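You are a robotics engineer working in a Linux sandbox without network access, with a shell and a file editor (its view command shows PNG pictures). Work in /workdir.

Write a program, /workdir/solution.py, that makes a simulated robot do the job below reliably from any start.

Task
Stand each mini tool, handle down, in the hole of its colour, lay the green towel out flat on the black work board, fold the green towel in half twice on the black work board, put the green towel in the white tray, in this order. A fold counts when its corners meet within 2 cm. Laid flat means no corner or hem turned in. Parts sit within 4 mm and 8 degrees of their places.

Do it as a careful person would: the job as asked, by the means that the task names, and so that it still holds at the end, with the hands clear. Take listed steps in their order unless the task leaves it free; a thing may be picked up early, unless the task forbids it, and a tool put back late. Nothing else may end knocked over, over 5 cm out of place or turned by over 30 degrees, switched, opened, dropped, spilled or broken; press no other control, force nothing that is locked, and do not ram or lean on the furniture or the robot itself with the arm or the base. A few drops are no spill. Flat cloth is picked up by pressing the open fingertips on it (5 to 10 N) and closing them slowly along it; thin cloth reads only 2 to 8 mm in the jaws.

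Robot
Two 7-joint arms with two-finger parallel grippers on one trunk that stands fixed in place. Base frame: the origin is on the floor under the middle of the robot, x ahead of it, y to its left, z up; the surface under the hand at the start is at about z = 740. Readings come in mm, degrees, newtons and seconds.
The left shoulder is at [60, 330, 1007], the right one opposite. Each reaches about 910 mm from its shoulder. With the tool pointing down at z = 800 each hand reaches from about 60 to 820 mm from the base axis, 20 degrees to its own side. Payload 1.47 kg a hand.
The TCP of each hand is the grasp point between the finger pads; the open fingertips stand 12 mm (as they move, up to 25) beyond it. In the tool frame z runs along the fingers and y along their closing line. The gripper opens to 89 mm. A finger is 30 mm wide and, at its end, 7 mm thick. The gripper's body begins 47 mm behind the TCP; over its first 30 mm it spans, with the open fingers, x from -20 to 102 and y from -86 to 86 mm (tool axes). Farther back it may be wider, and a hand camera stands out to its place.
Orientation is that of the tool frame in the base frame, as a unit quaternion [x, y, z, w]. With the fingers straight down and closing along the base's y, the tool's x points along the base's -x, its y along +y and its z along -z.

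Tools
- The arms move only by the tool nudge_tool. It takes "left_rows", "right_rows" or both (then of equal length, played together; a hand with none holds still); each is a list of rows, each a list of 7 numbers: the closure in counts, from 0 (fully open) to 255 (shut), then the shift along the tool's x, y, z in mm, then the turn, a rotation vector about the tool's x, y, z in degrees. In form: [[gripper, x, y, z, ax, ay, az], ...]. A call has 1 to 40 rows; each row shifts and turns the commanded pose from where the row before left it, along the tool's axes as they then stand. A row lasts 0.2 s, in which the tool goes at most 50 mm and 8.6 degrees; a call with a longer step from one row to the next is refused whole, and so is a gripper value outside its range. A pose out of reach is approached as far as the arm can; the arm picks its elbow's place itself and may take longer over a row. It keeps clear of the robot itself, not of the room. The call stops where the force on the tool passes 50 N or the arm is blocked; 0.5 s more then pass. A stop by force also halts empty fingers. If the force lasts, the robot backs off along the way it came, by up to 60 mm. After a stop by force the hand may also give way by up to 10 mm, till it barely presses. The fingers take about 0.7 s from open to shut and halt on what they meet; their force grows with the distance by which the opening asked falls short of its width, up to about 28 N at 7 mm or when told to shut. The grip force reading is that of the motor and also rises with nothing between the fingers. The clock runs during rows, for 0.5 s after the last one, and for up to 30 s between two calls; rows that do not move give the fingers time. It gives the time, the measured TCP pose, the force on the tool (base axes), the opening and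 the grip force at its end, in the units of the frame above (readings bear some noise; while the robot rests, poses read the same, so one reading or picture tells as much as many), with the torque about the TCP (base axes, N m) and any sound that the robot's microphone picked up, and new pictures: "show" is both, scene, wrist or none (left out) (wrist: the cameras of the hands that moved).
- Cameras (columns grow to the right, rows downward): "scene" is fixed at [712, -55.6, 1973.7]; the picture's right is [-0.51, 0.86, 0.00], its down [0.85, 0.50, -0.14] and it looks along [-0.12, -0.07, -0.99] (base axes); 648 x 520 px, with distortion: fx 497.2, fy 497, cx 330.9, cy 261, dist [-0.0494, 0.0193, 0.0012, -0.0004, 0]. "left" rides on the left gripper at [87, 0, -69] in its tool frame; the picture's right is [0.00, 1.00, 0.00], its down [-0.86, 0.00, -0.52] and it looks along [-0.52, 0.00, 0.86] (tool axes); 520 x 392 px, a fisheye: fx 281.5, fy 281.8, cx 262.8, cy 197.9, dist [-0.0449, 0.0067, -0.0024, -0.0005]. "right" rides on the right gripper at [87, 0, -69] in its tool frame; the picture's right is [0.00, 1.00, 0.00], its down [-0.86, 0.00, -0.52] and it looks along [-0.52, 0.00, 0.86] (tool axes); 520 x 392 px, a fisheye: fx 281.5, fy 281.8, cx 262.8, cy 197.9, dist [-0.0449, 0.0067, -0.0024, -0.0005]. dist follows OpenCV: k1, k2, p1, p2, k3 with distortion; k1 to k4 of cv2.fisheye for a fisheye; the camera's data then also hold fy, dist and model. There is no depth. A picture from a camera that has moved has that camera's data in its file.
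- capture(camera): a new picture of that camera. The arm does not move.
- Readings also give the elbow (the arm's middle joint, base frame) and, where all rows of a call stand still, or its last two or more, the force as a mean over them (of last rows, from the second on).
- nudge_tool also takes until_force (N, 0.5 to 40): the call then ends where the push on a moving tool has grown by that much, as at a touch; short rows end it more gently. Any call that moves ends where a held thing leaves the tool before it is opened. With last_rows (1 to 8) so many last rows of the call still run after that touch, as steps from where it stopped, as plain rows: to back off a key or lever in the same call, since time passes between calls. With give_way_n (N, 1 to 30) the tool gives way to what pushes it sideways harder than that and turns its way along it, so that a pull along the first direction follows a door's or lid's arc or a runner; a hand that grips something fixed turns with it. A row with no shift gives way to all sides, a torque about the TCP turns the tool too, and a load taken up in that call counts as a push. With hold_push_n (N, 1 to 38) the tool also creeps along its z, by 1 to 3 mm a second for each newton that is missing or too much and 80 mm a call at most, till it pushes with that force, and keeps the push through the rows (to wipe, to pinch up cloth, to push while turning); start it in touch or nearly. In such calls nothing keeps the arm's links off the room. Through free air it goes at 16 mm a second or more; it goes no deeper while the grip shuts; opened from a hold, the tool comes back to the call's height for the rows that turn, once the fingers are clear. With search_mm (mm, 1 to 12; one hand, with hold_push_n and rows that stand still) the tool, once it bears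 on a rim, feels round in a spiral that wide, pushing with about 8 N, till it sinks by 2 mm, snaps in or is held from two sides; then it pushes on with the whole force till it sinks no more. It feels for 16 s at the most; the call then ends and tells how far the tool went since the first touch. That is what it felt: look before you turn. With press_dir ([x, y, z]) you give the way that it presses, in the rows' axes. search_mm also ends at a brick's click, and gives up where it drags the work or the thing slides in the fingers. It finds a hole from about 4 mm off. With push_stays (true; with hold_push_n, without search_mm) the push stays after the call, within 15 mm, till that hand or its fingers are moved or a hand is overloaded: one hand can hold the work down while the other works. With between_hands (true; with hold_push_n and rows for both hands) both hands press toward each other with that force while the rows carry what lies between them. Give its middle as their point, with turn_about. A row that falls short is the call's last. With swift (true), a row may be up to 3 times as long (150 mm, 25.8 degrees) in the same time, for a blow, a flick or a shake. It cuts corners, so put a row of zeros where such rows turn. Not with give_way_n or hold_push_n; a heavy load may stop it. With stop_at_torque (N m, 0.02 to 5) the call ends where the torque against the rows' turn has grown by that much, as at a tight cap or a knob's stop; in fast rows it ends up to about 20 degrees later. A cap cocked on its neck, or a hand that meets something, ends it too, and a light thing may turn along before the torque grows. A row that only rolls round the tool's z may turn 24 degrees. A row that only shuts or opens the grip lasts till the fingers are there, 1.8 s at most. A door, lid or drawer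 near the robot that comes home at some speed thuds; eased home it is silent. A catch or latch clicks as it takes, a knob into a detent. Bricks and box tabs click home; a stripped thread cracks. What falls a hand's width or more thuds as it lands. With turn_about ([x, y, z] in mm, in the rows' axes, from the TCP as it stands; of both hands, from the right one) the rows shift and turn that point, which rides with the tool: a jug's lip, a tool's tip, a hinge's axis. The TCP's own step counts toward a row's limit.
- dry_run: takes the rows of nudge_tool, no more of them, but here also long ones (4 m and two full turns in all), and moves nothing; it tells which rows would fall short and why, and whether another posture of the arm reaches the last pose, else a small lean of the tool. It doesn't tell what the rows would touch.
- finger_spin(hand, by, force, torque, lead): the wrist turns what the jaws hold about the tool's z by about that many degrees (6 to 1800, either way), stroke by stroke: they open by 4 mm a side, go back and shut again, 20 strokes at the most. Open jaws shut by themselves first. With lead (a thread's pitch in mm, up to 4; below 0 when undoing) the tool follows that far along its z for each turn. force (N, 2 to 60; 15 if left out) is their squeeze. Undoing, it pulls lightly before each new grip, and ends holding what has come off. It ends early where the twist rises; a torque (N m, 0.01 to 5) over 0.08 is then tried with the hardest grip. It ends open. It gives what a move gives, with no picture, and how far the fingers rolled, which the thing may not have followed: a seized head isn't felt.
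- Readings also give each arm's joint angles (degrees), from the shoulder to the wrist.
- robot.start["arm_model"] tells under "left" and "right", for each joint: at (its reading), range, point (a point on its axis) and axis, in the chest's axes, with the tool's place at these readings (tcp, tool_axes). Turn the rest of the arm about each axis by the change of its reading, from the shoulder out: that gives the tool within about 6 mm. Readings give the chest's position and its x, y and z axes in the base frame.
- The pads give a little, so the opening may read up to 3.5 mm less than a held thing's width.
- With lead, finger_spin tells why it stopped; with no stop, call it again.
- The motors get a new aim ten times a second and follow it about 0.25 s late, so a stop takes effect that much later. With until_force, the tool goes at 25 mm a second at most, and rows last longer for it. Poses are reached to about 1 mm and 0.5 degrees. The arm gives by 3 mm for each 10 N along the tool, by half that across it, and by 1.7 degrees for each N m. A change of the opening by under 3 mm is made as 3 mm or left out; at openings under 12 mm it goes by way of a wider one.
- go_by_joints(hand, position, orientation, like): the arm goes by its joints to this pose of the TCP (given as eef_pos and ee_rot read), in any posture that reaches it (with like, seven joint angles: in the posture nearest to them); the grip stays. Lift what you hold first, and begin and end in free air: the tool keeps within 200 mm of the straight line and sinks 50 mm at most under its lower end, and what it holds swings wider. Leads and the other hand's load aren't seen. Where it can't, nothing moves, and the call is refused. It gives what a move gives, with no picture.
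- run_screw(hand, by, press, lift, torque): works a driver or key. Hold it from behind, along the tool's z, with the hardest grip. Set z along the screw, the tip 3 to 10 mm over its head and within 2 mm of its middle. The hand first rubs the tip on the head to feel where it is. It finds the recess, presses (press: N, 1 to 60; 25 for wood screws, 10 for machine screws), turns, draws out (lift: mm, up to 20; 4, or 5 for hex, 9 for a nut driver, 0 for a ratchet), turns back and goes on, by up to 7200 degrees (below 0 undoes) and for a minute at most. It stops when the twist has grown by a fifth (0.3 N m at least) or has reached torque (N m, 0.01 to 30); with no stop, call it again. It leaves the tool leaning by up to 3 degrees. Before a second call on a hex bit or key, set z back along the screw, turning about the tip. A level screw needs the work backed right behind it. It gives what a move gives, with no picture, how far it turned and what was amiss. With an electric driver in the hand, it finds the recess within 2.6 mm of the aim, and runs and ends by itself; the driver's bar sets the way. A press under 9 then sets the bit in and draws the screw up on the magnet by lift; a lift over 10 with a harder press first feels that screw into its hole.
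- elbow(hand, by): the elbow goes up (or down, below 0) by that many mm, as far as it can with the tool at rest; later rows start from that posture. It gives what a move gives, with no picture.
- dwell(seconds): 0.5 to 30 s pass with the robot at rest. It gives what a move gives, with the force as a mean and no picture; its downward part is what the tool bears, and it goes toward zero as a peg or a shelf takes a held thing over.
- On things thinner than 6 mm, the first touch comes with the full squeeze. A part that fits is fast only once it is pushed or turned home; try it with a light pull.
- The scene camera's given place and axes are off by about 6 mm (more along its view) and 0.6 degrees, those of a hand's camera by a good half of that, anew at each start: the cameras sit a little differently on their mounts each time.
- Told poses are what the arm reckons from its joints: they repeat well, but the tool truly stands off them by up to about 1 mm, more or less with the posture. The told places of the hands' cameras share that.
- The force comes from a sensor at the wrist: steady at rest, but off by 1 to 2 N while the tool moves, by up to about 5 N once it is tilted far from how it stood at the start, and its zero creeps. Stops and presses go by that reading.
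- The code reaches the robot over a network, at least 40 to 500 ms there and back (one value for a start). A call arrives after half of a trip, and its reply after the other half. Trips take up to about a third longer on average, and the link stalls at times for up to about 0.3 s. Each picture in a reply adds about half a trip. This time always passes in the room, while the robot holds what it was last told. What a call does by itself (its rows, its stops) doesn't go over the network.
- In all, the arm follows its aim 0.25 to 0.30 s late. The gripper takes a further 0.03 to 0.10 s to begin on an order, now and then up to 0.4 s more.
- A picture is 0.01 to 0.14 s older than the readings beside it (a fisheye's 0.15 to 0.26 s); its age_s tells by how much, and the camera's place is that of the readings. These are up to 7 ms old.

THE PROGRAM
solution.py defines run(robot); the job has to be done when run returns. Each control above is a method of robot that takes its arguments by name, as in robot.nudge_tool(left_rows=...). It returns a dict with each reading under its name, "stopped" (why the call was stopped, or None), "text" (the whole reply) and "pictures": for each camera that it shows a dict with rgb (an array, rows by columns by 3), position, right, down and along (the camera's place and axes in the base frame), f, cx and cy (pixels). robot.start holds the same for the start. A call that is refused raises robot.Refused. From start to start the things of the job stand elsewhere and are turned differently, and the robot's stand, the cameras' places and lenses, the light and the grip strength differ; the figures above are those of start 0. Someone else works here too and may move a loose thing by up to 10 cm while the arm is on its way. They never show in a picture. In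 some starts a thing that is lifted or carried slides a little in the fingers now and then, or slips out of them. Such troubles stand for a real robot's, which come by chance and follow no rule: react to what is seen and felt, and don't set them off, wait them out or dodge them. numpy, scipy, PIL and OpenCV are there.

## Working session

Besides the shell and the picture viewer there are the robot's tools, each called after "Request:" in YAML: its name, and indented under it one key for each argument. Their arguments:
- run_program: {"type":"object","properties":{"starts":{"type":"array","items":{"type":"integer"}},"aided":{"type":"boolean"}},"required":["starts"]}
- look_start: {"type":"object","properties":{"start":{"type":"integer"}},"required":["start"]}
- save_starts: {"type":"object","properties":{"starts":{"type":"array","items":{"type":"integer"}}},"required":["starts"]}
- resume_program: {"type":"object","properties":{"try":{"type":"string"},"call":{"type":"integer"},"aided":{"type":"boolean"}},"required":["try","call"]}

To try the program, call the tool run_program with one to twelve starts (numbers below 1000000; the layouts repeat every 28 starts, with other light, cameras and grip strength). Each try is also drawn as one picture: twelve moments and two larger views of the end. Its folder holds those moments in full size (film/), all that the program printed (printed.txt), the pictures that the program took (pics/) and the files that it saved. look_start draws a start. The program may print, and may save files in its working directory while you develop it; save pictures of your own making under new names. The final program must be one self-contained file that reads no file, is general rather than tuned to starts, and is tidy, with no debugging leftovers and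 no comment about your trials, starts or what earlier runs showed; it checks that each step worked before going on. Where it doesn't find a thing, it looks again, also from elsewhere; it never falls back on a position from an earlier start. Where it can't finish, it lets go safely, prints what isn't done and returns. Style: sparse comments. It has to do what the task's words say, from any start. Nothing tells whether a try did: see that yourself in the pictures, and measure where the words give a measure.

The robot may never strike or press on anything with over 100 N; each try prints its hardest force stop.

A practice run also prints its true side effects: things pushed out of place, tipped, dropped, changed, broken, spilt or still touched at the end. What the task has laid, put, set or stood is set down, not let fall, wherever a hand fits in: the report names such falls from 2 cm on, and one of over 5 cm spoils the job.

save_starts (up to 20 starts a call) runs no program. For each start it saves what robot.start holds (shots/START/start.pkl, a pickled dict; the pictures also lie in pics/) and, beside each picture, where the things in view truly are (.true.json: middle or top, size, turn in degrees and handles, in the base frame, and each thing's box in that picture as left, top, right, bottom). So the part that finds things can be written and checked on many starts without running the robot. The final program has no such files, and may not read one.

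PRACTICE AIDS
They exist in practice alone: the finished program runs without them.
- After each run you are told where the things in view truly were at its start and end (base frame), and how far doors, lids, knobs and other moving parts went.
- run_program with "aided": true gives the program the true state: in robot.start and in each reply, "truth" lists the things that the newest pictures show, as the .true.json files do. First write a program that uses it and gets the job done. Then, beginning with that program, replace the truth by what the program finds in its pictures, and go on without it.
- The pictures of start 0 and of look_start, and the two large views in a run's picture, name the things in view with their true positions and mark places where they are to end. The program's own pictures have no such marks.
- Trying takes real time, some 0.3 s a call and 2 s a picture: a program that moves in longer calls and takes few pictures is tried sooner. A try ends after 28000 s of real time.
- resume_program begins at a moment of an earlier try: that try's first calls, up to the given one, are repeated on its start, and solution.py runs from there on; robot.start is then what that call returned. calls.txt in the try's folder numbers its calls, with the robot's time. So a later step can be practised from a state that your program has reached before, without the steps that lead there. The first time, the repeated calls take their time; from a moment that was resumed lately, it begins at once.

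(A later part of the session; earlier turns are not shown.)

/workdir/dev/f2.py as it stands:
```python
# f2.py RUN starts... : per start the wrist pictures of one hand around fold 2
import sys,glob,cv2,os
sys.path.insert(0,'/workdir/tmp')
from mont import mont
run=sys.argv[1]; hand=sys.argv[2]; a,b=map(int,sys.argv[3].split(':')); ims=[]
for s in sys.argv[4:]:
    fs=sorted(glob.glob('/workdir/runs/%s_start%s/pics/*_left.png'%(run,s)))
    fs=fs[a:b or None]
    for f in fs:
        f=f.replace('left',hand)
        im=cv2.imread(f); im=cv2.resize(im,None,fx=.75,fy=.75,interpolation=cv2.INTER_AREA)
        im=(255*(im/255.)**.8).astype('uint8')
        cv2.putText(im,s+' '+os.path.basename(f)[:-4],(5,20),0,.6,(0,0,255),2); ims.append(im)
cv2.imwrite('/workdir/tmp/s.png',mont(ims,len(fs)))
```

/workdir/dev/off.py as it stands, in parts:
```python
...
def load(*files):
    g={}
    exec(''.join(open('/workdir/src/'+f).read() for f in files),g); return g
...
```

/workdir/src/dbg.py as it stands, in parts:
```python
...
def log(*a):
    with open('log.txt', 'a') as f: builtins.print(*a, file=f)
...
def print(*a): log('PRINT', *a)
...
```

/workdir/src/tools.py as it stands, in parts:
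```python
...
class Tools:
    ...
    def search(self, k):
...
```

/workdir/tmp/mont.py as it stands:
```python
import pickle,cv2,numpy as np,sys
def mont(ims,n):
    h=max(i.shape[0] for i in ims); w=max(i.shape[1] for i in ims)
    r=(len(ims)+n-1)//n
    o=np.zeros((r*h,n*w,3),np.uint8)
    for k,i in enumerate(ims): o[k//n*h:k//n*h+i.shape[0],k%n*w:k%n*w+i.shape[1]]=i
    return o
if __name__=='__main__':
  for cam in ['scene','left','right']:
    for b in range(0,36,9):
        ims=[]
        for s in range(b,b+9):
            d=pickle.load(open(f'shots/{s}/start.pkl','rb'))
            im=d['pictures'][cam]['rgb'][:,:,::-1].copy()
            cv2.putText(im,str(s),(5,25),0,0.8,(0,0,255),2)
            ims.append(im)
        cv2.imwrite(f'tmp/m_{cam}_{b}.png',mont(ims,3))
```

View /workdir/tmp/s.png

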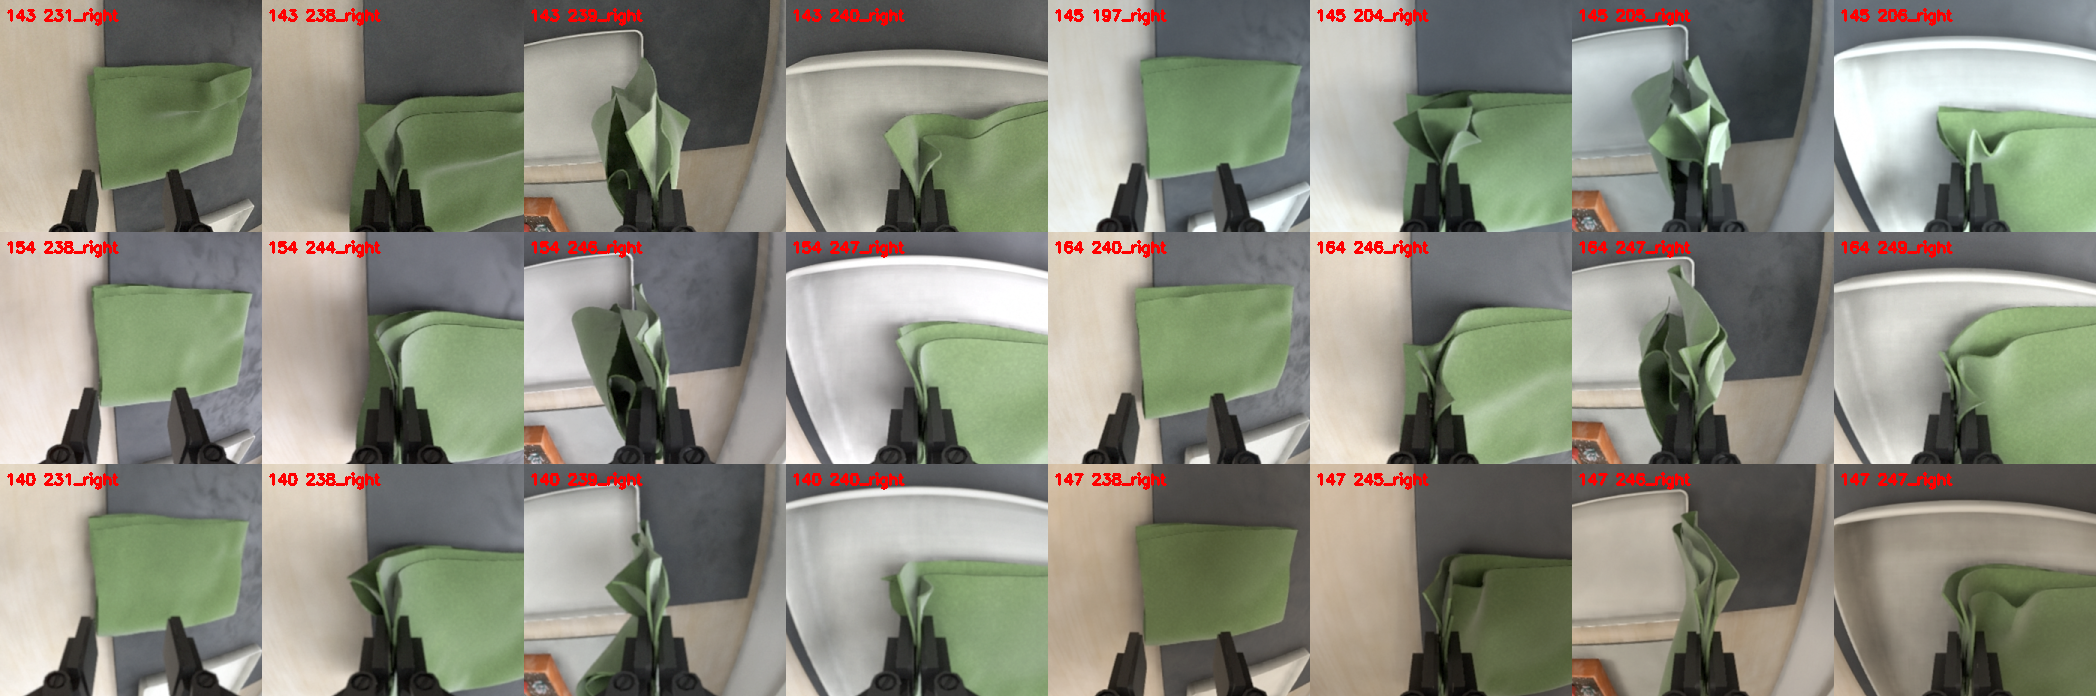

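```bash
cd /workdir; for s in 152 149 166 154; do echo == $s; awk '/^GAP1/{print; exit} /look t|SLIDE|shown|raised| up t|laid/{print}' runs/037_start$s/log.txt | tail -7 | cut -c1-230; done; tail -12 runs/037_start149/log.txt | cut -c1-250; grep -h shown runs/037_*/log.txt | cut -d't' -f1 | sort | uniq -c | sort -rn | head -30 | awk '{printf "%s %s %s %s; ", $1,$3,$4,$5}'
```

```text
== 152
  look t 296.5 centre [ 600.6 -242.7] yaw -2.0 [412.2 410.5] [288.  298.1] area 0.966 true [[390, -84], [385, -384], [802, -400], [809, -100]] err [ 4.1 -0.7]
  shown [0.0, 0.0] t 305.1 true [[390, -84, 741], [385, -384, 742], [802, -400, 750], [809, -100, 750]]
  raised l p[ 606.9 -119.4  792. ] F[ 0.7 -0.8  0. ] w2.4 g27 | r p[ 598.4 -376.8  790.8] F[-0.1 -0.1 -0.3] w2.4 g28
  up t 318.3 true [[421, -70, 741], [392, -369, 743], [771, -410, 750], [795, -111, 750]]
  laid t 330.4 true [[472, -71, 750], [450, -371, 751], [494, -400, 750], [482, -100, 750]]
  look t 339.1 centre [ 570.4 -233.7] yaw -4.0 [207.7 228.5] [297.8 308.4] area 0.524 true [[471, -71], [450, -371], [494, -400], [481, -101]] err [96.4  2.1]
GAP1 fold1 [10, -30] [44, -29]  [208. 229.] [298. 308.]
== 149
  look t 333.6 centre [ 669.9 -129.3] yaw 3.8 [403.  417.8] [295.2 298.1] area 0.966 true [[460, 6], [471, -292], [890, -267], [864, 32]] err [-1.4  1. ]
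  shown [0.0, 0.0] t 339.5 true [[460, 6, 750], [471, -292, 752], [890, -267, 750], [864, 32, 750]]
  raised l p[663.5  -5.5 791.1] F[ 0.  -0.1 -0.9] w2.3 g22 | r p[ 680.5 -261.9  792. ] F[ 0.2  0.5 -0.6] w2.3 g29
  up t 348.4 true [[477, 9, 750], [492, -291, 752], [871, -266, 750], [841, 32, 750]]
  laid t 360.6 true [[473, 11, 751], [465, -288, 754], [471, -290, 750], [481, 9, 750]]
  look t 368.4 centre [ 572.1 -138.5] yaw -1.3 [191.1 213.3] [301.2 311.7] area 0.499 true [[476, 16], [466, -284], [472, -288], [482, 12]] err [98.1 -2.5]
GAP1 fold1 [6, -4] [6, -4]  [191. 213.] [301. 312.]
== 166
  look t 337.6 centre [ 602.5 -239.7] yaw -0.2 [411. 412.] [290. 296.] area 0.971 true [[389, -90], [392, -389], [812, -391], [809, -90]] err [2.  0.3]
  shown [0.0, 0.0] t 345.6 true [[389, -90, 741], [392, -389, 742], [812, -391, 750], [809, -90, 750]]
  raised l p[ 604.9 -115.7  790.1] F[-0.2 -0.7  0.2] w2.4 g23 | r p[ 604.1 -373.2  791.9] F[ 0.   0.  -0.3] w2.7 g7
  up t 362.2 true [[417, -87, 741], [416, -387, 742], [795, -390, 750], [791, -90, 750]]
  laid t 375.9 true [[478, -80, 750], [463, -379, 754], [467, -382, 750], [490, -82, 750]]
  look t 385.1 centre [ 574.7 -238.9] yaw -3.9 [209.7 213. ] [300.5 305.2] area 0.497 true [[478, -80], [463, -379], [467, -382], [490, -82]] err [100.2  -8.2]
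GAP1 fold1 [12, -2] [4, -3]  [210. 213.] [300. 305.]
== 154
  look t 372.5 centre [ 612.  -232.7] yaw 0.2 [411. 411.] [289. 295.] area 0.961 true [[400, -83], [402, -382], [822, -383], [819, -84]] err [1.3 0.3]
  shown [0.0, 0.0] t 378.1 true [[400, -83, 741], [402, -382, 742], [822, -383, 750], [819, -84, 750]]
  raised l p[ 613.4 -109.7  790.6] F[-0.1 -0.3 -0.3] w2.2 g28 | r p[ 614.6 -366.9  793.1] F[ 0.1 -0.1 -0.1] w2.2 g28
  up t 385.6 true [[424, -81, 744], [425, -381, 746], [805, -382, 750], [799, -82, 750]]
  laid t 397.4 true [[476, -73, 750], [461, -372, 754], [466, -375, 750], [490, -77, 750]]
  look t 405.2 centre [ 573.3 -232. ] yaw -3.4 [208.5 213.8] [299.4 304.1] area 0.496 true [[475, -73], [461, -372], [466, -375], [490, -77]] err [100.3  -7.7]
GAP1 fold1 [15, -4] [5, -3]  [209. 214.] [299. 304.]
    r = f(self, *a, **k)
  File "solution.py", line 1168, in second_fold
    self.clear_left()
    ~~~~~~~~~~~~~~~^^
  File "solution.py", line 994, in clear_left
    self.bot.move({"left": [(at_height(p + unit(flat(away[0] - p)) * 20, max(p[2], 935)), R), away]})
    ~~~~~~~~~~~~~^^^^^^^^^^^^^^^^^^^^^^^^^^^^^^^^^^^^^^^^^^^^^^^^^^^^^^^^^^^^^^^^^^^^^^^^^^^^^^^^^^^^
  File "solution.py", line 270, in move
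    raise Trouble("a move ended early: " + why)
<run_path>.Trouble: a move ended early: fell short

PRINT CRASH
34 [0.0, 0.0] ; 16 [0.0]  ; 2 [0.07]  ; 2 [0.0, 0.03] ; 2 [0.0, 0.01] ; 1 [0.14]  ; 1 [0.06]  ; 1 [0.0, 0.11] ; 1 [0.0, 0.04] ; 
```

```bash
cd /workdir; grep -E "look t|SLIDE" runs/037_start149/log.txt | head -6 | cut -c1-200; tail -4 runs/037_start149/calls.txt | cut -c1-300; ls runs/037_start149/pics/*right.png | sed 's/.*\///' | tr '\n' ' '; cat dev/sheet.py
```

```text
  look t 36.8 centre [ 666.  -118.2] yaw 18.3 [412.7 420.3] [294.4 296.9] area 0.983 true [[418, -43], [513, -328], [915, -195], [816, 88]] err [0.5 1.3]
  look t 106.7 centre [ 682.5 -137.2] yaw 15.1 [415.7 418.2] [297.4 296. ] area 0.985 true [[440, -46], [519, -336], [926, -229], [846, 58]] err [-0.2  1.1]
  look t 312.8 centre [ 682.  -136.9] yaw 15.1 [413.5 418.2] [298.1 296.3] area 0.983 true [[440, -46], [519, -336], [926, -229], [846, 58]] err [-0.7  1.3]
 SLIDE [-8.9 -1.3] turn -15 to [ 673.1 -138.3]
  look t 333.6 centre [ 669.9 -129.3] yaw 3.8 [403.  417.8] [295.2 298.1] area 0.966 true [[460, 6], [471, -292], [890, -267], [864, 32]] err [-1.4  1. ]
  look t 368.4 centre [ 572.1 -138.5] yaw -1.3 [191.1 213.3] [301.2 311.7] area 0.499 true [[476, 16], [466, -284], [472, -288], [482, 12]] err [98.1 -2.5]
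165 429.1 s nudge_tool
166 431.0 s nudge_tool
167 432.8 s nudge_tool
168 435.8 s nudge_tool
000_right.png 012_right.png 013_right.png 017_right.png 019_right.png 023_right.png 053_right.png 055_right.png 056_right.png 059_right.png 061_right.png 151_right.png 152_right.png 156_right.png 162_right.png 166_right.png 178_right.png 185_right.png 191_right.png 195_right.png 201_right.png 202_right.png 203_right.png 205_right.png import sys,glob,cv2,os
sys.path.insert(0,'/workdir/tmp')
from mont import mont
run=glob.glob('/workdir/runs/'+sys.argv[1]+'*')[0]
pats=sys.argv[2].split(',') if len(sys.argv)>2 else ['*']
fs=[]
for p in pats:
    if '-' in p:
        a,b=p.split('-'); fs+=[f for f in sorted(glob.glob(run+'/pics/*.png')) if int(a)<=int(os.path.basename(f).split('_')[0])<=int(b)]
    else: fs+=sorted(glob.glob(run+'/pics/'+p+'*.png'))
ims=[]
sc=float(sys.argv[4]) if len(sys.argv)>4 else 1
for f in fs:
    im=cv2.imread(f)
    if 'scene' in f: im=cv2.resize(im,(489,392),interpolation=cv2.INTER_AREA)
    im=cv2.resize(im,None,fx=sc,fy=sc,interpolation=cv2.INTER_AREA if sc<1 else cv2.INTER_CUBIC)
    cv2.putText(im,os.path.basename(f)[:-4],(5,20),0,.6,(0,0,255),2); ims.append(im)
cv2.imwrite('/workdir/tmp/s.png',mont(ims,int(sys.argv[3]) if len(sys.argv)>3 else 3))
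```

```bash
cd /workdir; python3 dev/sheet.py 037_start149 151_r,162_r,178_r,205_r,205_l 5 0.8; ls runs/037_start149/film | head -20; tail -8 runs/037_start149/log.txt >/dev/null; grep -E "far |laid" runs/037_start149/log.txt | cut -c1-200
```

```text
00_0s.png
01_25s.png
02_43s.png
03_67s.png
04_93s.png
05_119s.png
06_148s.png
07_190s.png
08_242s.png
09_302s.png
10_355s.png
11_436s.png
  laid t 360.6 true [[473, 11, 751], [465, -288, 754], [471, -290, 750], [481, 9, 750]]
  far [array([615.3,  -1.2, 749. ]), array([ 616.1, -128.8,  749. ])] t 418.7 true [[611, 17, 751], [455, 8, 951], [454, 3, 950], [608, 11, 750]]
  far [array([615.3,  -1.2, 749. ]), array([ 617.6, -142.8,  749. ])] t 423.1 true [[613, 17, 751], [508, 12, 881], [508, 7, 881], [609, 11, 750]]
  laid t 429.1 true [[618, 17, 751], [596, 12, 777], [596, 7, 774], [614, 11, 750]]
```

View /workdir/tmp/s.png

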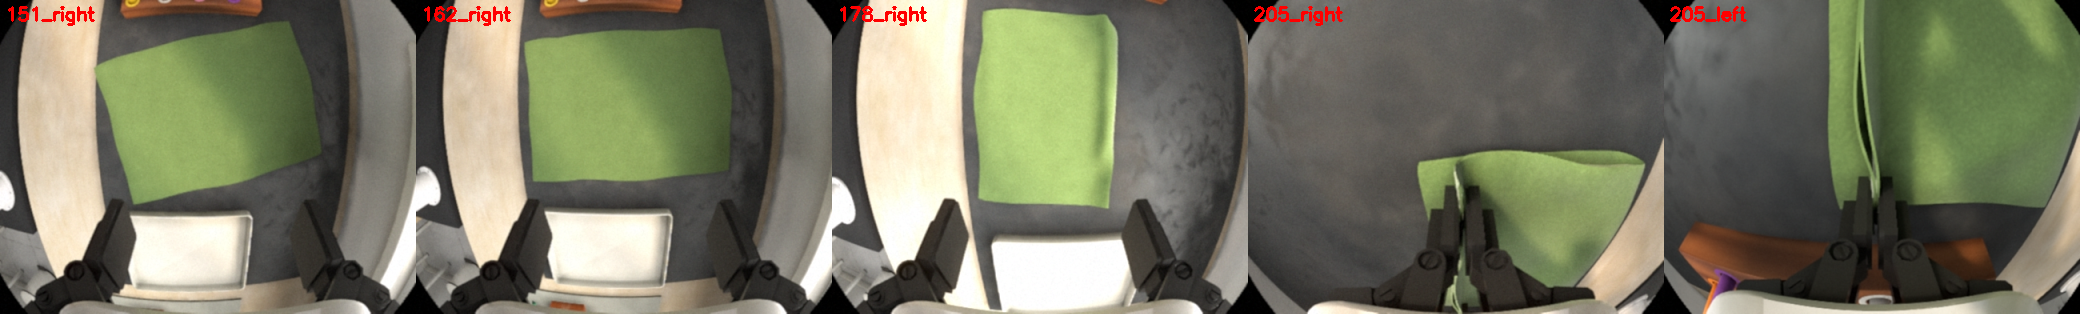

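```bash
cd /workdir; python3 - <<'E'
import glob,re,numpy as np
for d in sorted(glob.glob('runs/037_*')):
    L=open(d+'/log.txt').read().split('\n'); out=[]
    for i,l in enumerate(L):
        m=re.search(r'inhand err \[(.*)\] tilt (\d+)',l)
        if m:
            e=np.array(m.group(1).split(),float); nxt=[x for x in L[i:] if 'stood' in x][0]
            dr=np.array(re.search(r'drift \[(.*?)\]',nxt).group(1).split(),float)
            k=nxt.split()[1]
            if abs(e[:2]).max()>1.0 or abs(e[2]-2)>1.5 or int(m.group(2))>1: out.append(f'k{k} err{e} tilt{m.group(2)} drift{dr}')
            elif abs(dr).max()>0: out.append(f'k{k} d{dr}')
    print(d[9:],'; '.join(out))
E
grep -E "pick|track|stood|stopped" runs/037_start148/log.txt | cut -c1-190 | head -40
```

```text
start140 k5 err[-0.3  1.4 -3.9] tilt3 drift[-1.4 -0.9]; k3 d[-3.   3.1]
start143 k5 err[0.3 2.  1.3] tilt0 drift[0. 0.]; k3 err[-0.3  0.2 -2.3] tilt1 drift[0. 0.]
start145 k6 err[ 0.1 -0.9  0. ] tilt0 drift[0. 0.]; k0 d[-3.7  6.9]
start147 k4 err[0.1 0.2 4. ] tilt0 drift[0. 0.]; k7 err[-0.5 -0.1  3.7] tilt0 drift[0. 0.]; k3 err[0.3 0.5 4. ] tilt0 drift[0. 0.]; k1 err[ 0.7 -0.3  3.8] tilt0 drift[0. 0.]
start148 k5 err[-0.4  1.2  0.9] tilt0 drift[0. 0.]; k3 d[-3.8  4. ]
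start149 k2 err[-0.2  0.9 29. ] tilt0 drift[0. 0.]; k0 err[-0.   1.1  1.1] tilt0 drift[0. 0.]; k5 err[-0.6  1.9  0.5] tilt0 drift[0. 0.]; k1 err[0.  0.1 0.4] tilt0 drift[0. 0.]
start152 
start154 k6 d[-0.7  9.7]; k5 err[-0.2  1.4  2.4] tilt0 drift[0. 0.]
start162 k2 err[0.8 0.1 0.4] tilt0 drift[0. 0.]; k0 err[ 0.6 -0.5  0.2] tilt1 drift[0. 0.]; k5 err[0.2 1.7 0.8] tilt0 drift[0. 0.]
start164 k5 err[-0.   1.5  1.9] tilt1 drift[0. 0.]
start166 k6 err[-0.  -0.5  3.7] tilt0 drift[0. 0.]; k7 err[ 0.1 -0.5  4.1] tilt0 drift[0. 0.]; k5 err[0.4 1.6 3. ] tilt0 drift[0. 0.]
start167 k4 err[0.6 1.1 1.6] tilt0 drift[0. 0.]; k0 err[ 0. -0. -1.] tilt2 drift[-3.1 -2.3]; k5 err[0.  1.5 0.2] tilt1 drift[0. 0.]
   track (array([ 0.2, -0.4]), 8) 
 pick 6 end [-61.9   0.   22.9] w 14.4 q [ -9.  52.  26.  77. -28.  58. -67.] true (array([703., 233., 756.]), 90, -2.0)
   track (array([-0.5, -0.8]), 5) inhand err [-0.6  0.4  1.8] tilt 0
   stood 6 drift [0. 0.] t 132.9 (array([720.,  77., 824.]), 0, -78.0) real 251
 pick 4 end [-61.7   0.   25.6] w 14.8 q [ -1.  65.  19.  52. -25.  59. -72.] true (array([791., 232., 756.]), 90, 0.0)
   track (array([-0. , -0.1]), 5) inhand err [0.3 0.3 2.1] tilt 0
   stood 4 drift [0. 0.] t 157.4 (array([656.,  77., 825.]), 0, -83.0) real 290
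 pick 2 end [-62.3   0.   22.2] w 14.4 q [ -3.  62.  22.  57. -24.  66. -72.] true (array([747., 237., 756.]), 90, 0.0)
   track (array([ 0.2, -0.1]), 5) inhand err [-0.4  0.4  1. ] tilt 0
   stood 2 drift [0. 0.] t 183.0 (array([594.,  76., 819.]), 0, -77.0) real 327
 pick 0 end [-61.1   0.   22.4] w 14.4 q [-27.  26.  39. 125. -31.  39. -55.] true (array([528., 235., 756.]), 90, 0.0)
   track (array([ 0.1, -0.3]), 6) inhand err [-0.3  0.5  1.1] tilt 0
   stood 0 drift [0. 0.] t 206.7 (array([528.,  76., 823.]), 0, -78.0) real 362
 pick 7 end [-62.4   0.   22.5] w 14.4 q [-17.  37.  31. 104. -29.  47. -60.] true (array([615., 236., 756.]), 90, 1.0)
   track (array([-0.7, -1.1]), 7) inhand err [0.4 0.2 1.2] tilt 0
   stood 7 drift [0. 0.] t 230.8 (array([752., 110., 821.]), 0, -79.0) real 399
 pick 5 end [-62.1   0.   22.3] w 14.4 q [-20.  31.  32. 115. -29.  42. -59.] true (array([572., 232., 758.]), 90, 180.0)
   track (array([-0.6, -0.7]), 6) inhand err [-0.4  1.2  0.9] tilt 0
   stood 5 drift [0. 0.] t 255.2 (array([688., 111., 825.]), 0, -80.0) real 433
   track (array([ 0.2, -0.2]), 8) 
 pick 3 end [-61.9   0.   22.3] w 14.4 q [  9.  14.   4. 136.  -7.  31. -71.] true (array([484., 230., 756.]), 90, 0.0)
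   track (array([-0.3, -0.6]), 5) inhand err [-0.2 -0.1  1.1] tilt 0
   stood 3 drift [-3.8  4. ] t 301.0 (array([618., 115., 827.]), 0, -83.0) real 519
 pick 1 end [-61.8   0.   22.9] w 14.4 q [ 23.  41. -16.  93.  11.  48. -86.] true (array([660., 234., 756.]), 90, 0.0)
   track (array([-0. ,  0.1]), 4) inhand err [-0.3  0.4  1. ] tilt 0
   stood 1 drift [0. 0.] t 324.9 (array([553., 113., 823.]), 0, -77.0) real 561
```

```bash
cd /workdir; grep -E "pick|track|stood|stopped" runs/037_start149/log.txt | cut -c1-190 | sed -n 8,14p; grep -n "" runs/037_start149/calls.txt | sed -n 60,85p | cut -c1-120 | tr '\n' ';'; ls runs/037_start149/pics/*left.png | sed 's/.*\///' | tr '\n' ' '; cat runs/037_start149/printed.txt | head
```

```text
   stood 4 drift [0. 0.] t 162.2 (array([656.,  81., 825.]), 0, -87.0) real 305
 pick 2 end [-62.1   0.   23. ] w 14.8 q [  7.  60.   3.  56.  -6.  64. -79.] true (array([749., 208., 757.]), 90, -180.0)
   track (array([ 0.3, -0.6]), 4) inhand err [-0.2  0.9 29. ] tilt 0
   stood 2 drift [0. 0.] t 185.8 (array([591.,  80., 819.]), 0, -76.0) real 341
 pick 0 end [-61.8   0.   23.1] w 14.4 q [-14.  22.  25. 126. -21.  37. -63.] true (array([529., 234., 756.]), 90, -7.0)
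   track (array([ 0.9, -0.6]), 5) inhand err [-0.   1.1  1.1] tilt 0
   stood 0 drift [0. 0.] t 209.0 (array([527.,  79., 823.]), 0, -79.0) real 377
60:60 153.6 s nudge_tool;61:61 158.4 s nudge_tool;62:62 160.0 s nudge_tool;63:63 162.2 s nudge_tool;64:64 166.0 s nudge_tool;65:65 167.7 s nudge_tool;66:66 172.0 s nudge_tool;67:67 175.8 s nudge_tool;68:68 177.5 s nudge_tool;69:69 182.1 s nudge_tool;70:70 183.5 s nudge_tool;71:71 185.8 s nudge_tool;72:72 189.5 s nudge_tool;73:73 191.0 s nudge_tool;74:74 195.2 s nudge_tool;75:75 199.0 s nudge_tool;76:76 200.7 s nudge_tool;77:77 205.4 s nudge_tool;78:78 206.8 s nudge_tool;79:79 209.0 s nudge_tool;80:80 212.8 s nudge_tool;81:81 214.1 s nudge_tool;82:82 218.3 s nudge_tool;83:83 222.1 s nudge_tool;84:84 223.8 s nudge_tool;85:85 228.6 s nudge_tool;000_left.png 002_left.png 003_left.png 005_left.png 006_left.png 009_left.png 026_left.png 043_left.png 045_left.png 046_left.png 047_left.png 049_left.png 052_left.png 062_left.png 067_left.png 072_left.png 076_left.png 077_left.png 081_left.png 086_left.png 087_left.png 091_left.png 096_left.png 097_left.png 101_left.png 106_left.png 107_left.png 111_left.png 116_left.png 117_left.png 121_left.png 125_left.png 127_left.png 128_left.png 131_left.png 136_left.png 137_left.png 141_left.png 146_left.png 150_left.png 156_left.png 166_left.png 195_left.png 201_left.png 202_left.png 203_left.png 205_left.png 
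```

```bash
cd /workdir; python3 dev/sheet.py 037_start149 046_l,077_l,081_l,086_l 4 1; python3 - <<'E'
import json
for f in ('000_scene','046_left','077_left'):
    try:
        t=json.load(open(f'/workdir/runs/037_start149/pics/{f}.true.json'))
    except Exception as e: print(e)
E
```

```text
[Errno 2] No such file or directory: '/workdir/runs/037_start149/pics/000_scene.true.json'
[Errno 2] No such file or directory: '/workdir/runs/037_start149/pics/046_left.true.json'
[Errno 2] No such file or directory: '/workdir/runs/037_start149/pics/077_left.true.json'
```

View /workdir/tmp/s.png

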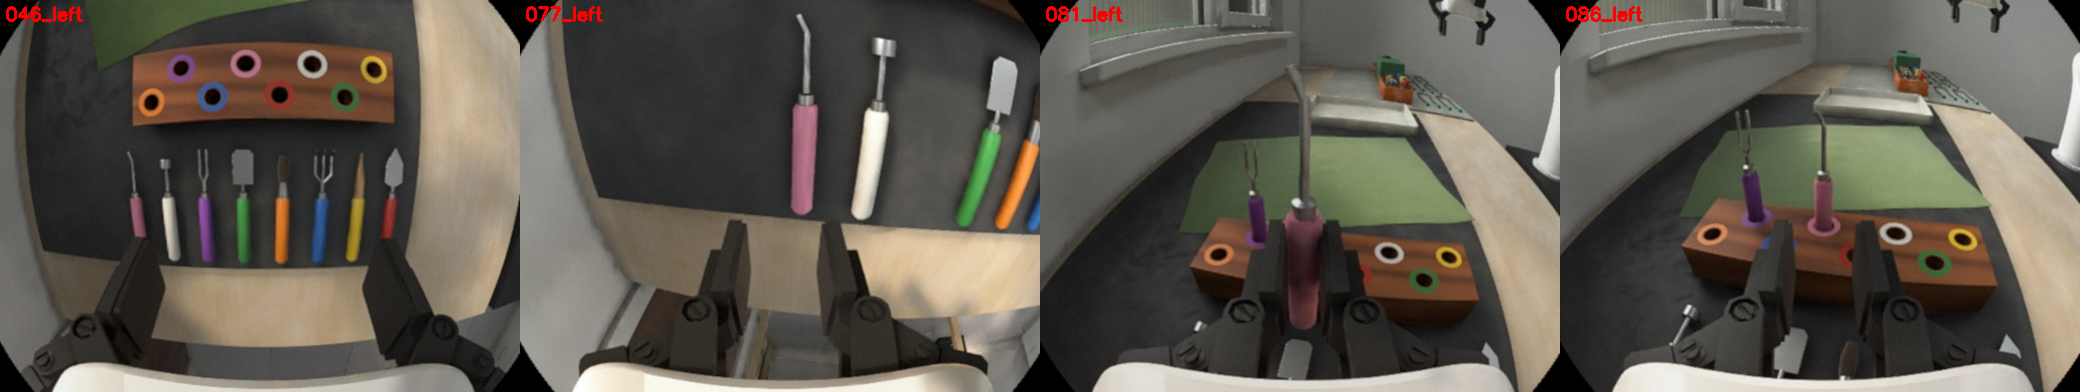

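```bash
cd /workdir; python3 dev/sheet.py 037_start149 087_l,091_l,096_l,097_l 4 1
```

```text
(no output)
```

View /workdir/tmp/s.png

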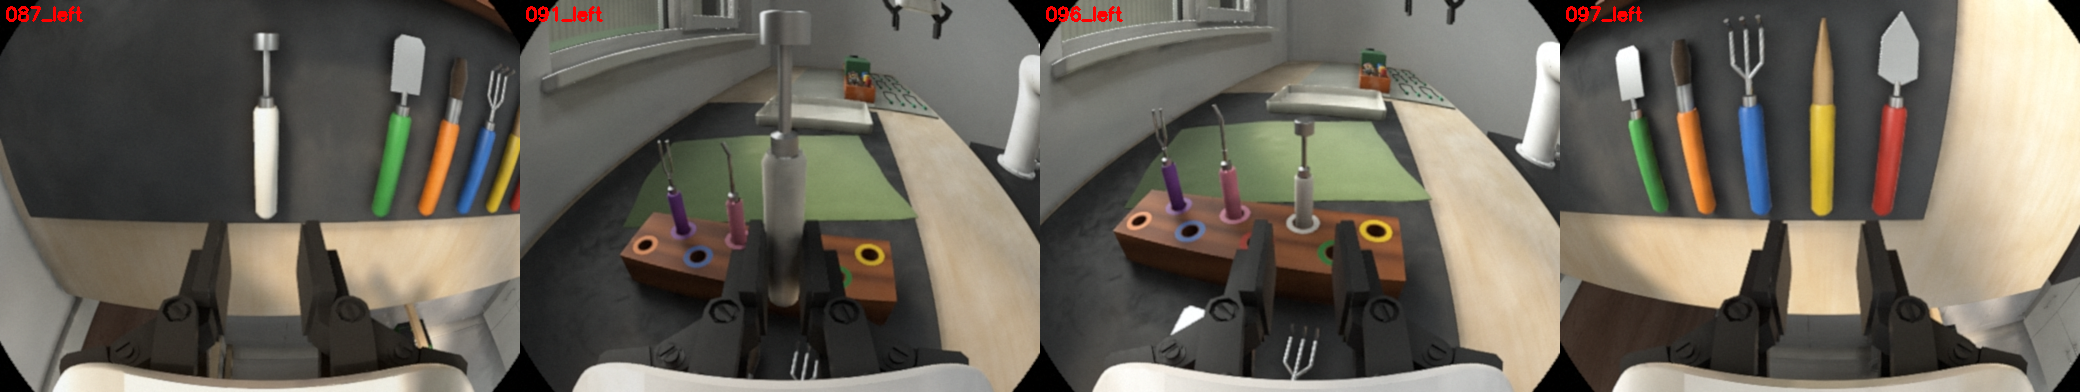

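```bash
cd /workdir; python3 - <<'E'
import glob,re,json,numpy as np
S=json.load(open('src/S.json'))
home={3:(485,230),0:(529,234),5:(573,232),7:(617,236),1:(661,234),6:(705,233),2:(749,238),4:(793,232)}
for d in sorted(glob.glob('runs/0*_start*')):
    try: L=open(d+'/log.txt').read().split('\n')
    except: continue
    s=S[str(int(d.split('start')[1].split('_')[0])%28)]; out=[]; n=0
    for l in L:
        m=re.search(r' pick (\d) end.*true \(array\(\[(.*?)\]\), (\d+), (\S+)\)',l)
        if m:
            n+=1; k=int(m.group(1)); p=np.array(m.group(2).split(','),float); e=p[:2]-home[k]-[0,s]
            if abs(e).max()>4: out.append((k,e.tolist(),m.group(4)))
    if n: print(d[5:],n,out)
E
grep -E "pick|track|stood|stopped" runs/037_start154/log.txt | cut -c1-190 | head -8;  grep -n "" runs/037_start154/calls.txt | sed -n 44,56p | cut -c1-120 | tr '\n' ';'; grep -h "survey t" runs/037_start154/log.txt | cut -c1-200
```

```text
016_start49 8 []
016_start68 8 []
037_start140 8 []
037_start143 8 []
037_start145 8 []
037_start147 8 []
037_start148 8 []
037_start149 8 [(2, [0.0, -30.0], '-180.0')]
037_start152 8 []
037_start154 8 []
037_start162 8 []
037_start164 8 []
037_start166 8 []
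037_start167 8 []
   track (array([-0.3,  0.1]), 8) 
 pick 6 end [-62.7   0.   22.5] w 14.4 q [  9.  55.  14.  68. -16.  60. -65.] true (array([705., 133., 756.]), 90, 128.0)
   track (array([-1.2, -1.1]), 5) inhand err [-0.1  0.6  2.7] tilt 0
   stood 6 drift [-0.7  9.7] t 154.0 (array([716., -14., 824.]), 0, -85.0) real 302
 pick 4 end [-61.7   0.   26.2] w 14.8 q [ 13.  66.   7.  50. -15.  55. -68.] true (array([792., 132., 756.]), 90, 179.0)
   track (array([-0., -0.]), 4) inhand err [0.5 0.2 2.3] tilt 0
   stood 4 drift [0. 0.] t 180.1 (array([653., -15., 825.]), 0, -94.0) real 340
 pick 2 end [-61.3   0.   24. ] w 14.4 q [ 11.  62.  11.  54. -16.  62. -67.] true (array([749., 138., 756.]), 90, 0.0)
44:44 109.8 s go_by_joints;45:45 111.2 s nudge_tool;46:46 113.9 s nudge_tool;47:47 117.2 s nudge_tool;48:48 119.4 s nudge_tool;49:49 124.8 s nudge_tool;50:50 128.6 s nudge_tool;51:51 130.3 s nudge_tool;52:52 132.9 s nudge_tool;53:53 150.3 s nudge_tool;54:54 151.7 s nudge_tool;55:55 154.0 s nudge_tool;56:56 158.2 s nudge_tool;survey t 35.1 [637.6  -9.9 789. ] -2.20 true [638.0, -10.0, 770.0] -2.0 err [ 1.3  0.6  0.9 -0.2  0.  -0.2] [-1.7  1.8  1.1 -0.3 -0.1 -0.2] missing [3, 4]
survey t 105.2 [637.9  -9.9 789. ] -2.14 true [638.0, -10.0, 769.0] -2.0 err [ 1.3  0.9  0.8 -0.1 -0.  -0.2] [-1.5  1.6  0.8 -0.3 -0.1 -0.4] missing [3]
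```

```bash
cd /workdir; for s in 164 166 143 162 140 145; do echo == $s; awk '/^GAP1/{f=1} f&&/^GAP2/{print; exit} f' runs/037_start$s/log.txt | grep -E "overhang|raised| up t|far |laid|GAP2" | tail -7 | sed -E 's/array//g; s/ F\[[^]]*\]//g; s/ +/ /g; s/, 749\. //g' | cut -c1-200; done; python3 dev/f2.py 037 left -3:0 164 166 143 162 140 145; python3 - <<'E'
import cv2,numpy as np
im=cv2.imread('/workdir/tmp/s.png'); h=im.shape[0]//2
cv2.imwrite('/workdir/tmp/s.png',np.hstack([im[:h],im[h:2*h]]))
E
```

```text
== 164
 overhang [14.2 14.2] edge 445.0 t 427.1 true [[735, 68, 751], [438, 59, 755], [434, 53, 750], [732, 61, 750]]
 raised l p[468.4 40.5 801.7] w2.4 g27 | r p[ 466.5 -122.7 803.2] w2.8 g26
 up t 449.2 true [[737, 68, 751], [469, 56, 796], [468, 52, 794], [733, 61, 750]]
 far [([613.4, 52.5]), ([ 615.5, -102.7])] t 452.7 true [[608, 72, 751], [454, 55, 953], [453, 51, 951], [604, 65, 750]]
 far [([617.4, 55.5]), ([609.5, -98.7])] t 457.1 true [[613, 73, 751], [508, 67, 883], [507, 63, 881], [608, 66, 750]]
 laid t 463.1 true [[616, 72, 751], [602, 71, 781], [601, 67, 776], [610, 65, 749]]
GAP2 MAX 22 rel [[5, 8, 1], [21, 7, 2], [7, 5, 5]] [160. 160.] [217. 198.]
== 166
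 overhang [13. 13.8] edge 444.4 t 414.8 true [[734, -80, 750], [434, -91, 754], [433, -95, 750], [733, -92, 750]]
 raised l p[ 467.6 -108.9 800.1] w2.7 g24 | r p[ 467. -271.3 802.7] w2.7 g24
 up t 439.3 true [[735, -80, 750], [468, -95, 795], [467, -97, 793], [734, -92, 750]]
 far [([607.6, -93.9]), ([ 613. , -252.3])] t 443.5 true [[604, -77, 750], [454, -95, 954], [453, -98, 952], [603, -89, 750]]
 far [([611.6, -94.9]), ([ 606. , -251.3])] t 448.5 true [[610, -77, 750], [502, -81, 883], [501, -84, 881], [608, -89, 750]]
 laid t 455.2 true [[611, -79, 750], [594, -81, 780], [594, -83, 776], [608, -89, 750]]
GAP2 MAX 16 rel [[1, 12, 1], [15, 6, 2], [6, 4, 4]] [155. 145.] [217. 202.]
== 143
 overhang [13.3 13.3] edge 445.4 t 420.7 true [[734, -34, 751], [436, -41, 754], [433, -46, 750], [732, -42, 750]]
 raised l p[467.2 -59.7 801.3] w2.4 g28 | r p[ 467.9 -222.3 804. ] w2.8 g28
 up t 441.3 true [[731, -23, 750], [468, -45, 795], [467, -47, 791], [733, -38, 750]]
 far [([598.2, -36.7]), ([ 609.9, -185.3])] t 444.8 true [[592, -16, 750], [454, -45, 954], [453, -47, 949], [595, -31, 750]]
 far [([602.2, -32.7]), ([ 602.9, -186.3])] t 449.2 true [[598, -14, 750], [492, -30, 882], [491, -31, 878], [600, -29, 750]]
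 laid t 455.2 true [[609, -10, 750], [584, -19, 780], [583, -21, 775], [609, -25, 750]]
GAP2 MAX 15 rel [[-1, 15, 0], [9, 8, 2], [-4, 3, 6]] [155. 134.] [215. 201.]
== 162
 overhang [12. 13.] edge 444.7 t 411.9 true [[734, 16, 751], [434, 9, 754], [431, 5, 750], [731, 8, 750]]
 raised l p[465.8 -10.6 801.6] w2.3 g28 | r p[ 466.1 -174.3 803.1] w2.6 g28
 up t 433.3 true [[737, 17, 751], [467, 6, 796], [466, 2, 792], [733, 9, 750]]
 far [([610.3, 3.4]), ([ 614.1, -150.3])] t 437.1 true [[605, 23, 751], [452, 6, 953], [451, 2, 950], [602, 15, 750]]
 far [([614.3, 6.4]), ([ 607.6, -148.3])] t 441.7 true [[611, 24, 751], [505, 18, 883], [504, 15, 880], [607, 16, 750]]
 laid t 447.9 true [[619, 21, 750], [598, 23, 779], [597, 20, 774], [613, 15, 750]]
GAP2 MAX 12 rel [[4, 8, 1], [8, 8, 3], [-2, 0, 5]] [156. 140.] [211. 204.]
== 140
 overhang [12.6 12.7] edge 446.3 t 471.7 true [[736, 27, 751], [436, 17, 754], [432, 14, 750], [732, 19, 750]]
 raised l p[467.5 -2.8 801.6] w2.4 g28 | r p[ 467.1 -166.9 802.2] w2.7 g12
 up t 494.5 true [[738, 27, 751], [468, 13, 795], [467, 10, 792], [734, 20, 750]]
 far [([608.5, 10.2]), ([ 613.1, -144.9])] t 498.4 true [[604, 30, 751], [453, 13, 952], [452, 10, 949], [600, 22, 750]]
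 far [([612.5, 13.2]), ([ 606.1, -141.9])] t 503.2 true [[611, 31, 751], [503, 24, 882], [502, 21, 879], [605, 23, 750]]
 laid t 509.6 true [[618, 29, 750], [594, 30, 777], [593, 27, 772], [611, 20, 750]]
GAP2 MAX 14 rel [[6, 10, 0], [6, 10, 4], [-6, 6, 6]] [153. 146.] [214. 206.]
== 145
 overhang [14. 15.1] edge 445.8 t 364.6 true [[736, 120, 751], [437, 111, 754], [434, 107, 750], [734, 114, 750]]
 raised l p[468.4 91.7 802.3] w2.8 g28 | r p[469.5 -72.5 802.5] w2.8 g28
 up t 388.0 true [[738, 121, 751], [470, 109, 796], [469, 106, 795], [736, 114, 750]]
 far [([606.4, 107.7]), ([615.5, -44.5])] t 391.7 true [[604, 128, 751], [454, 108, 953], [453, 106, 952], [602, 121, 750]]
 far [([609.4, 108.7]), ([609.5, -42.5])] t 396.3 true [[609, 129, 751], [500, 119, 883], [500, 116, 882], [606, 122, 750]]
 laid t 402.5 true [[618, 124, 750], [592, 127, 779], [591, 125, 775], [613, 118, 750]]
GAP2 MAX 14 rel [[4, 9, 1], [3, 9, 3], [-10, 7, 5]] [151. 148.] [213. 206.]
```

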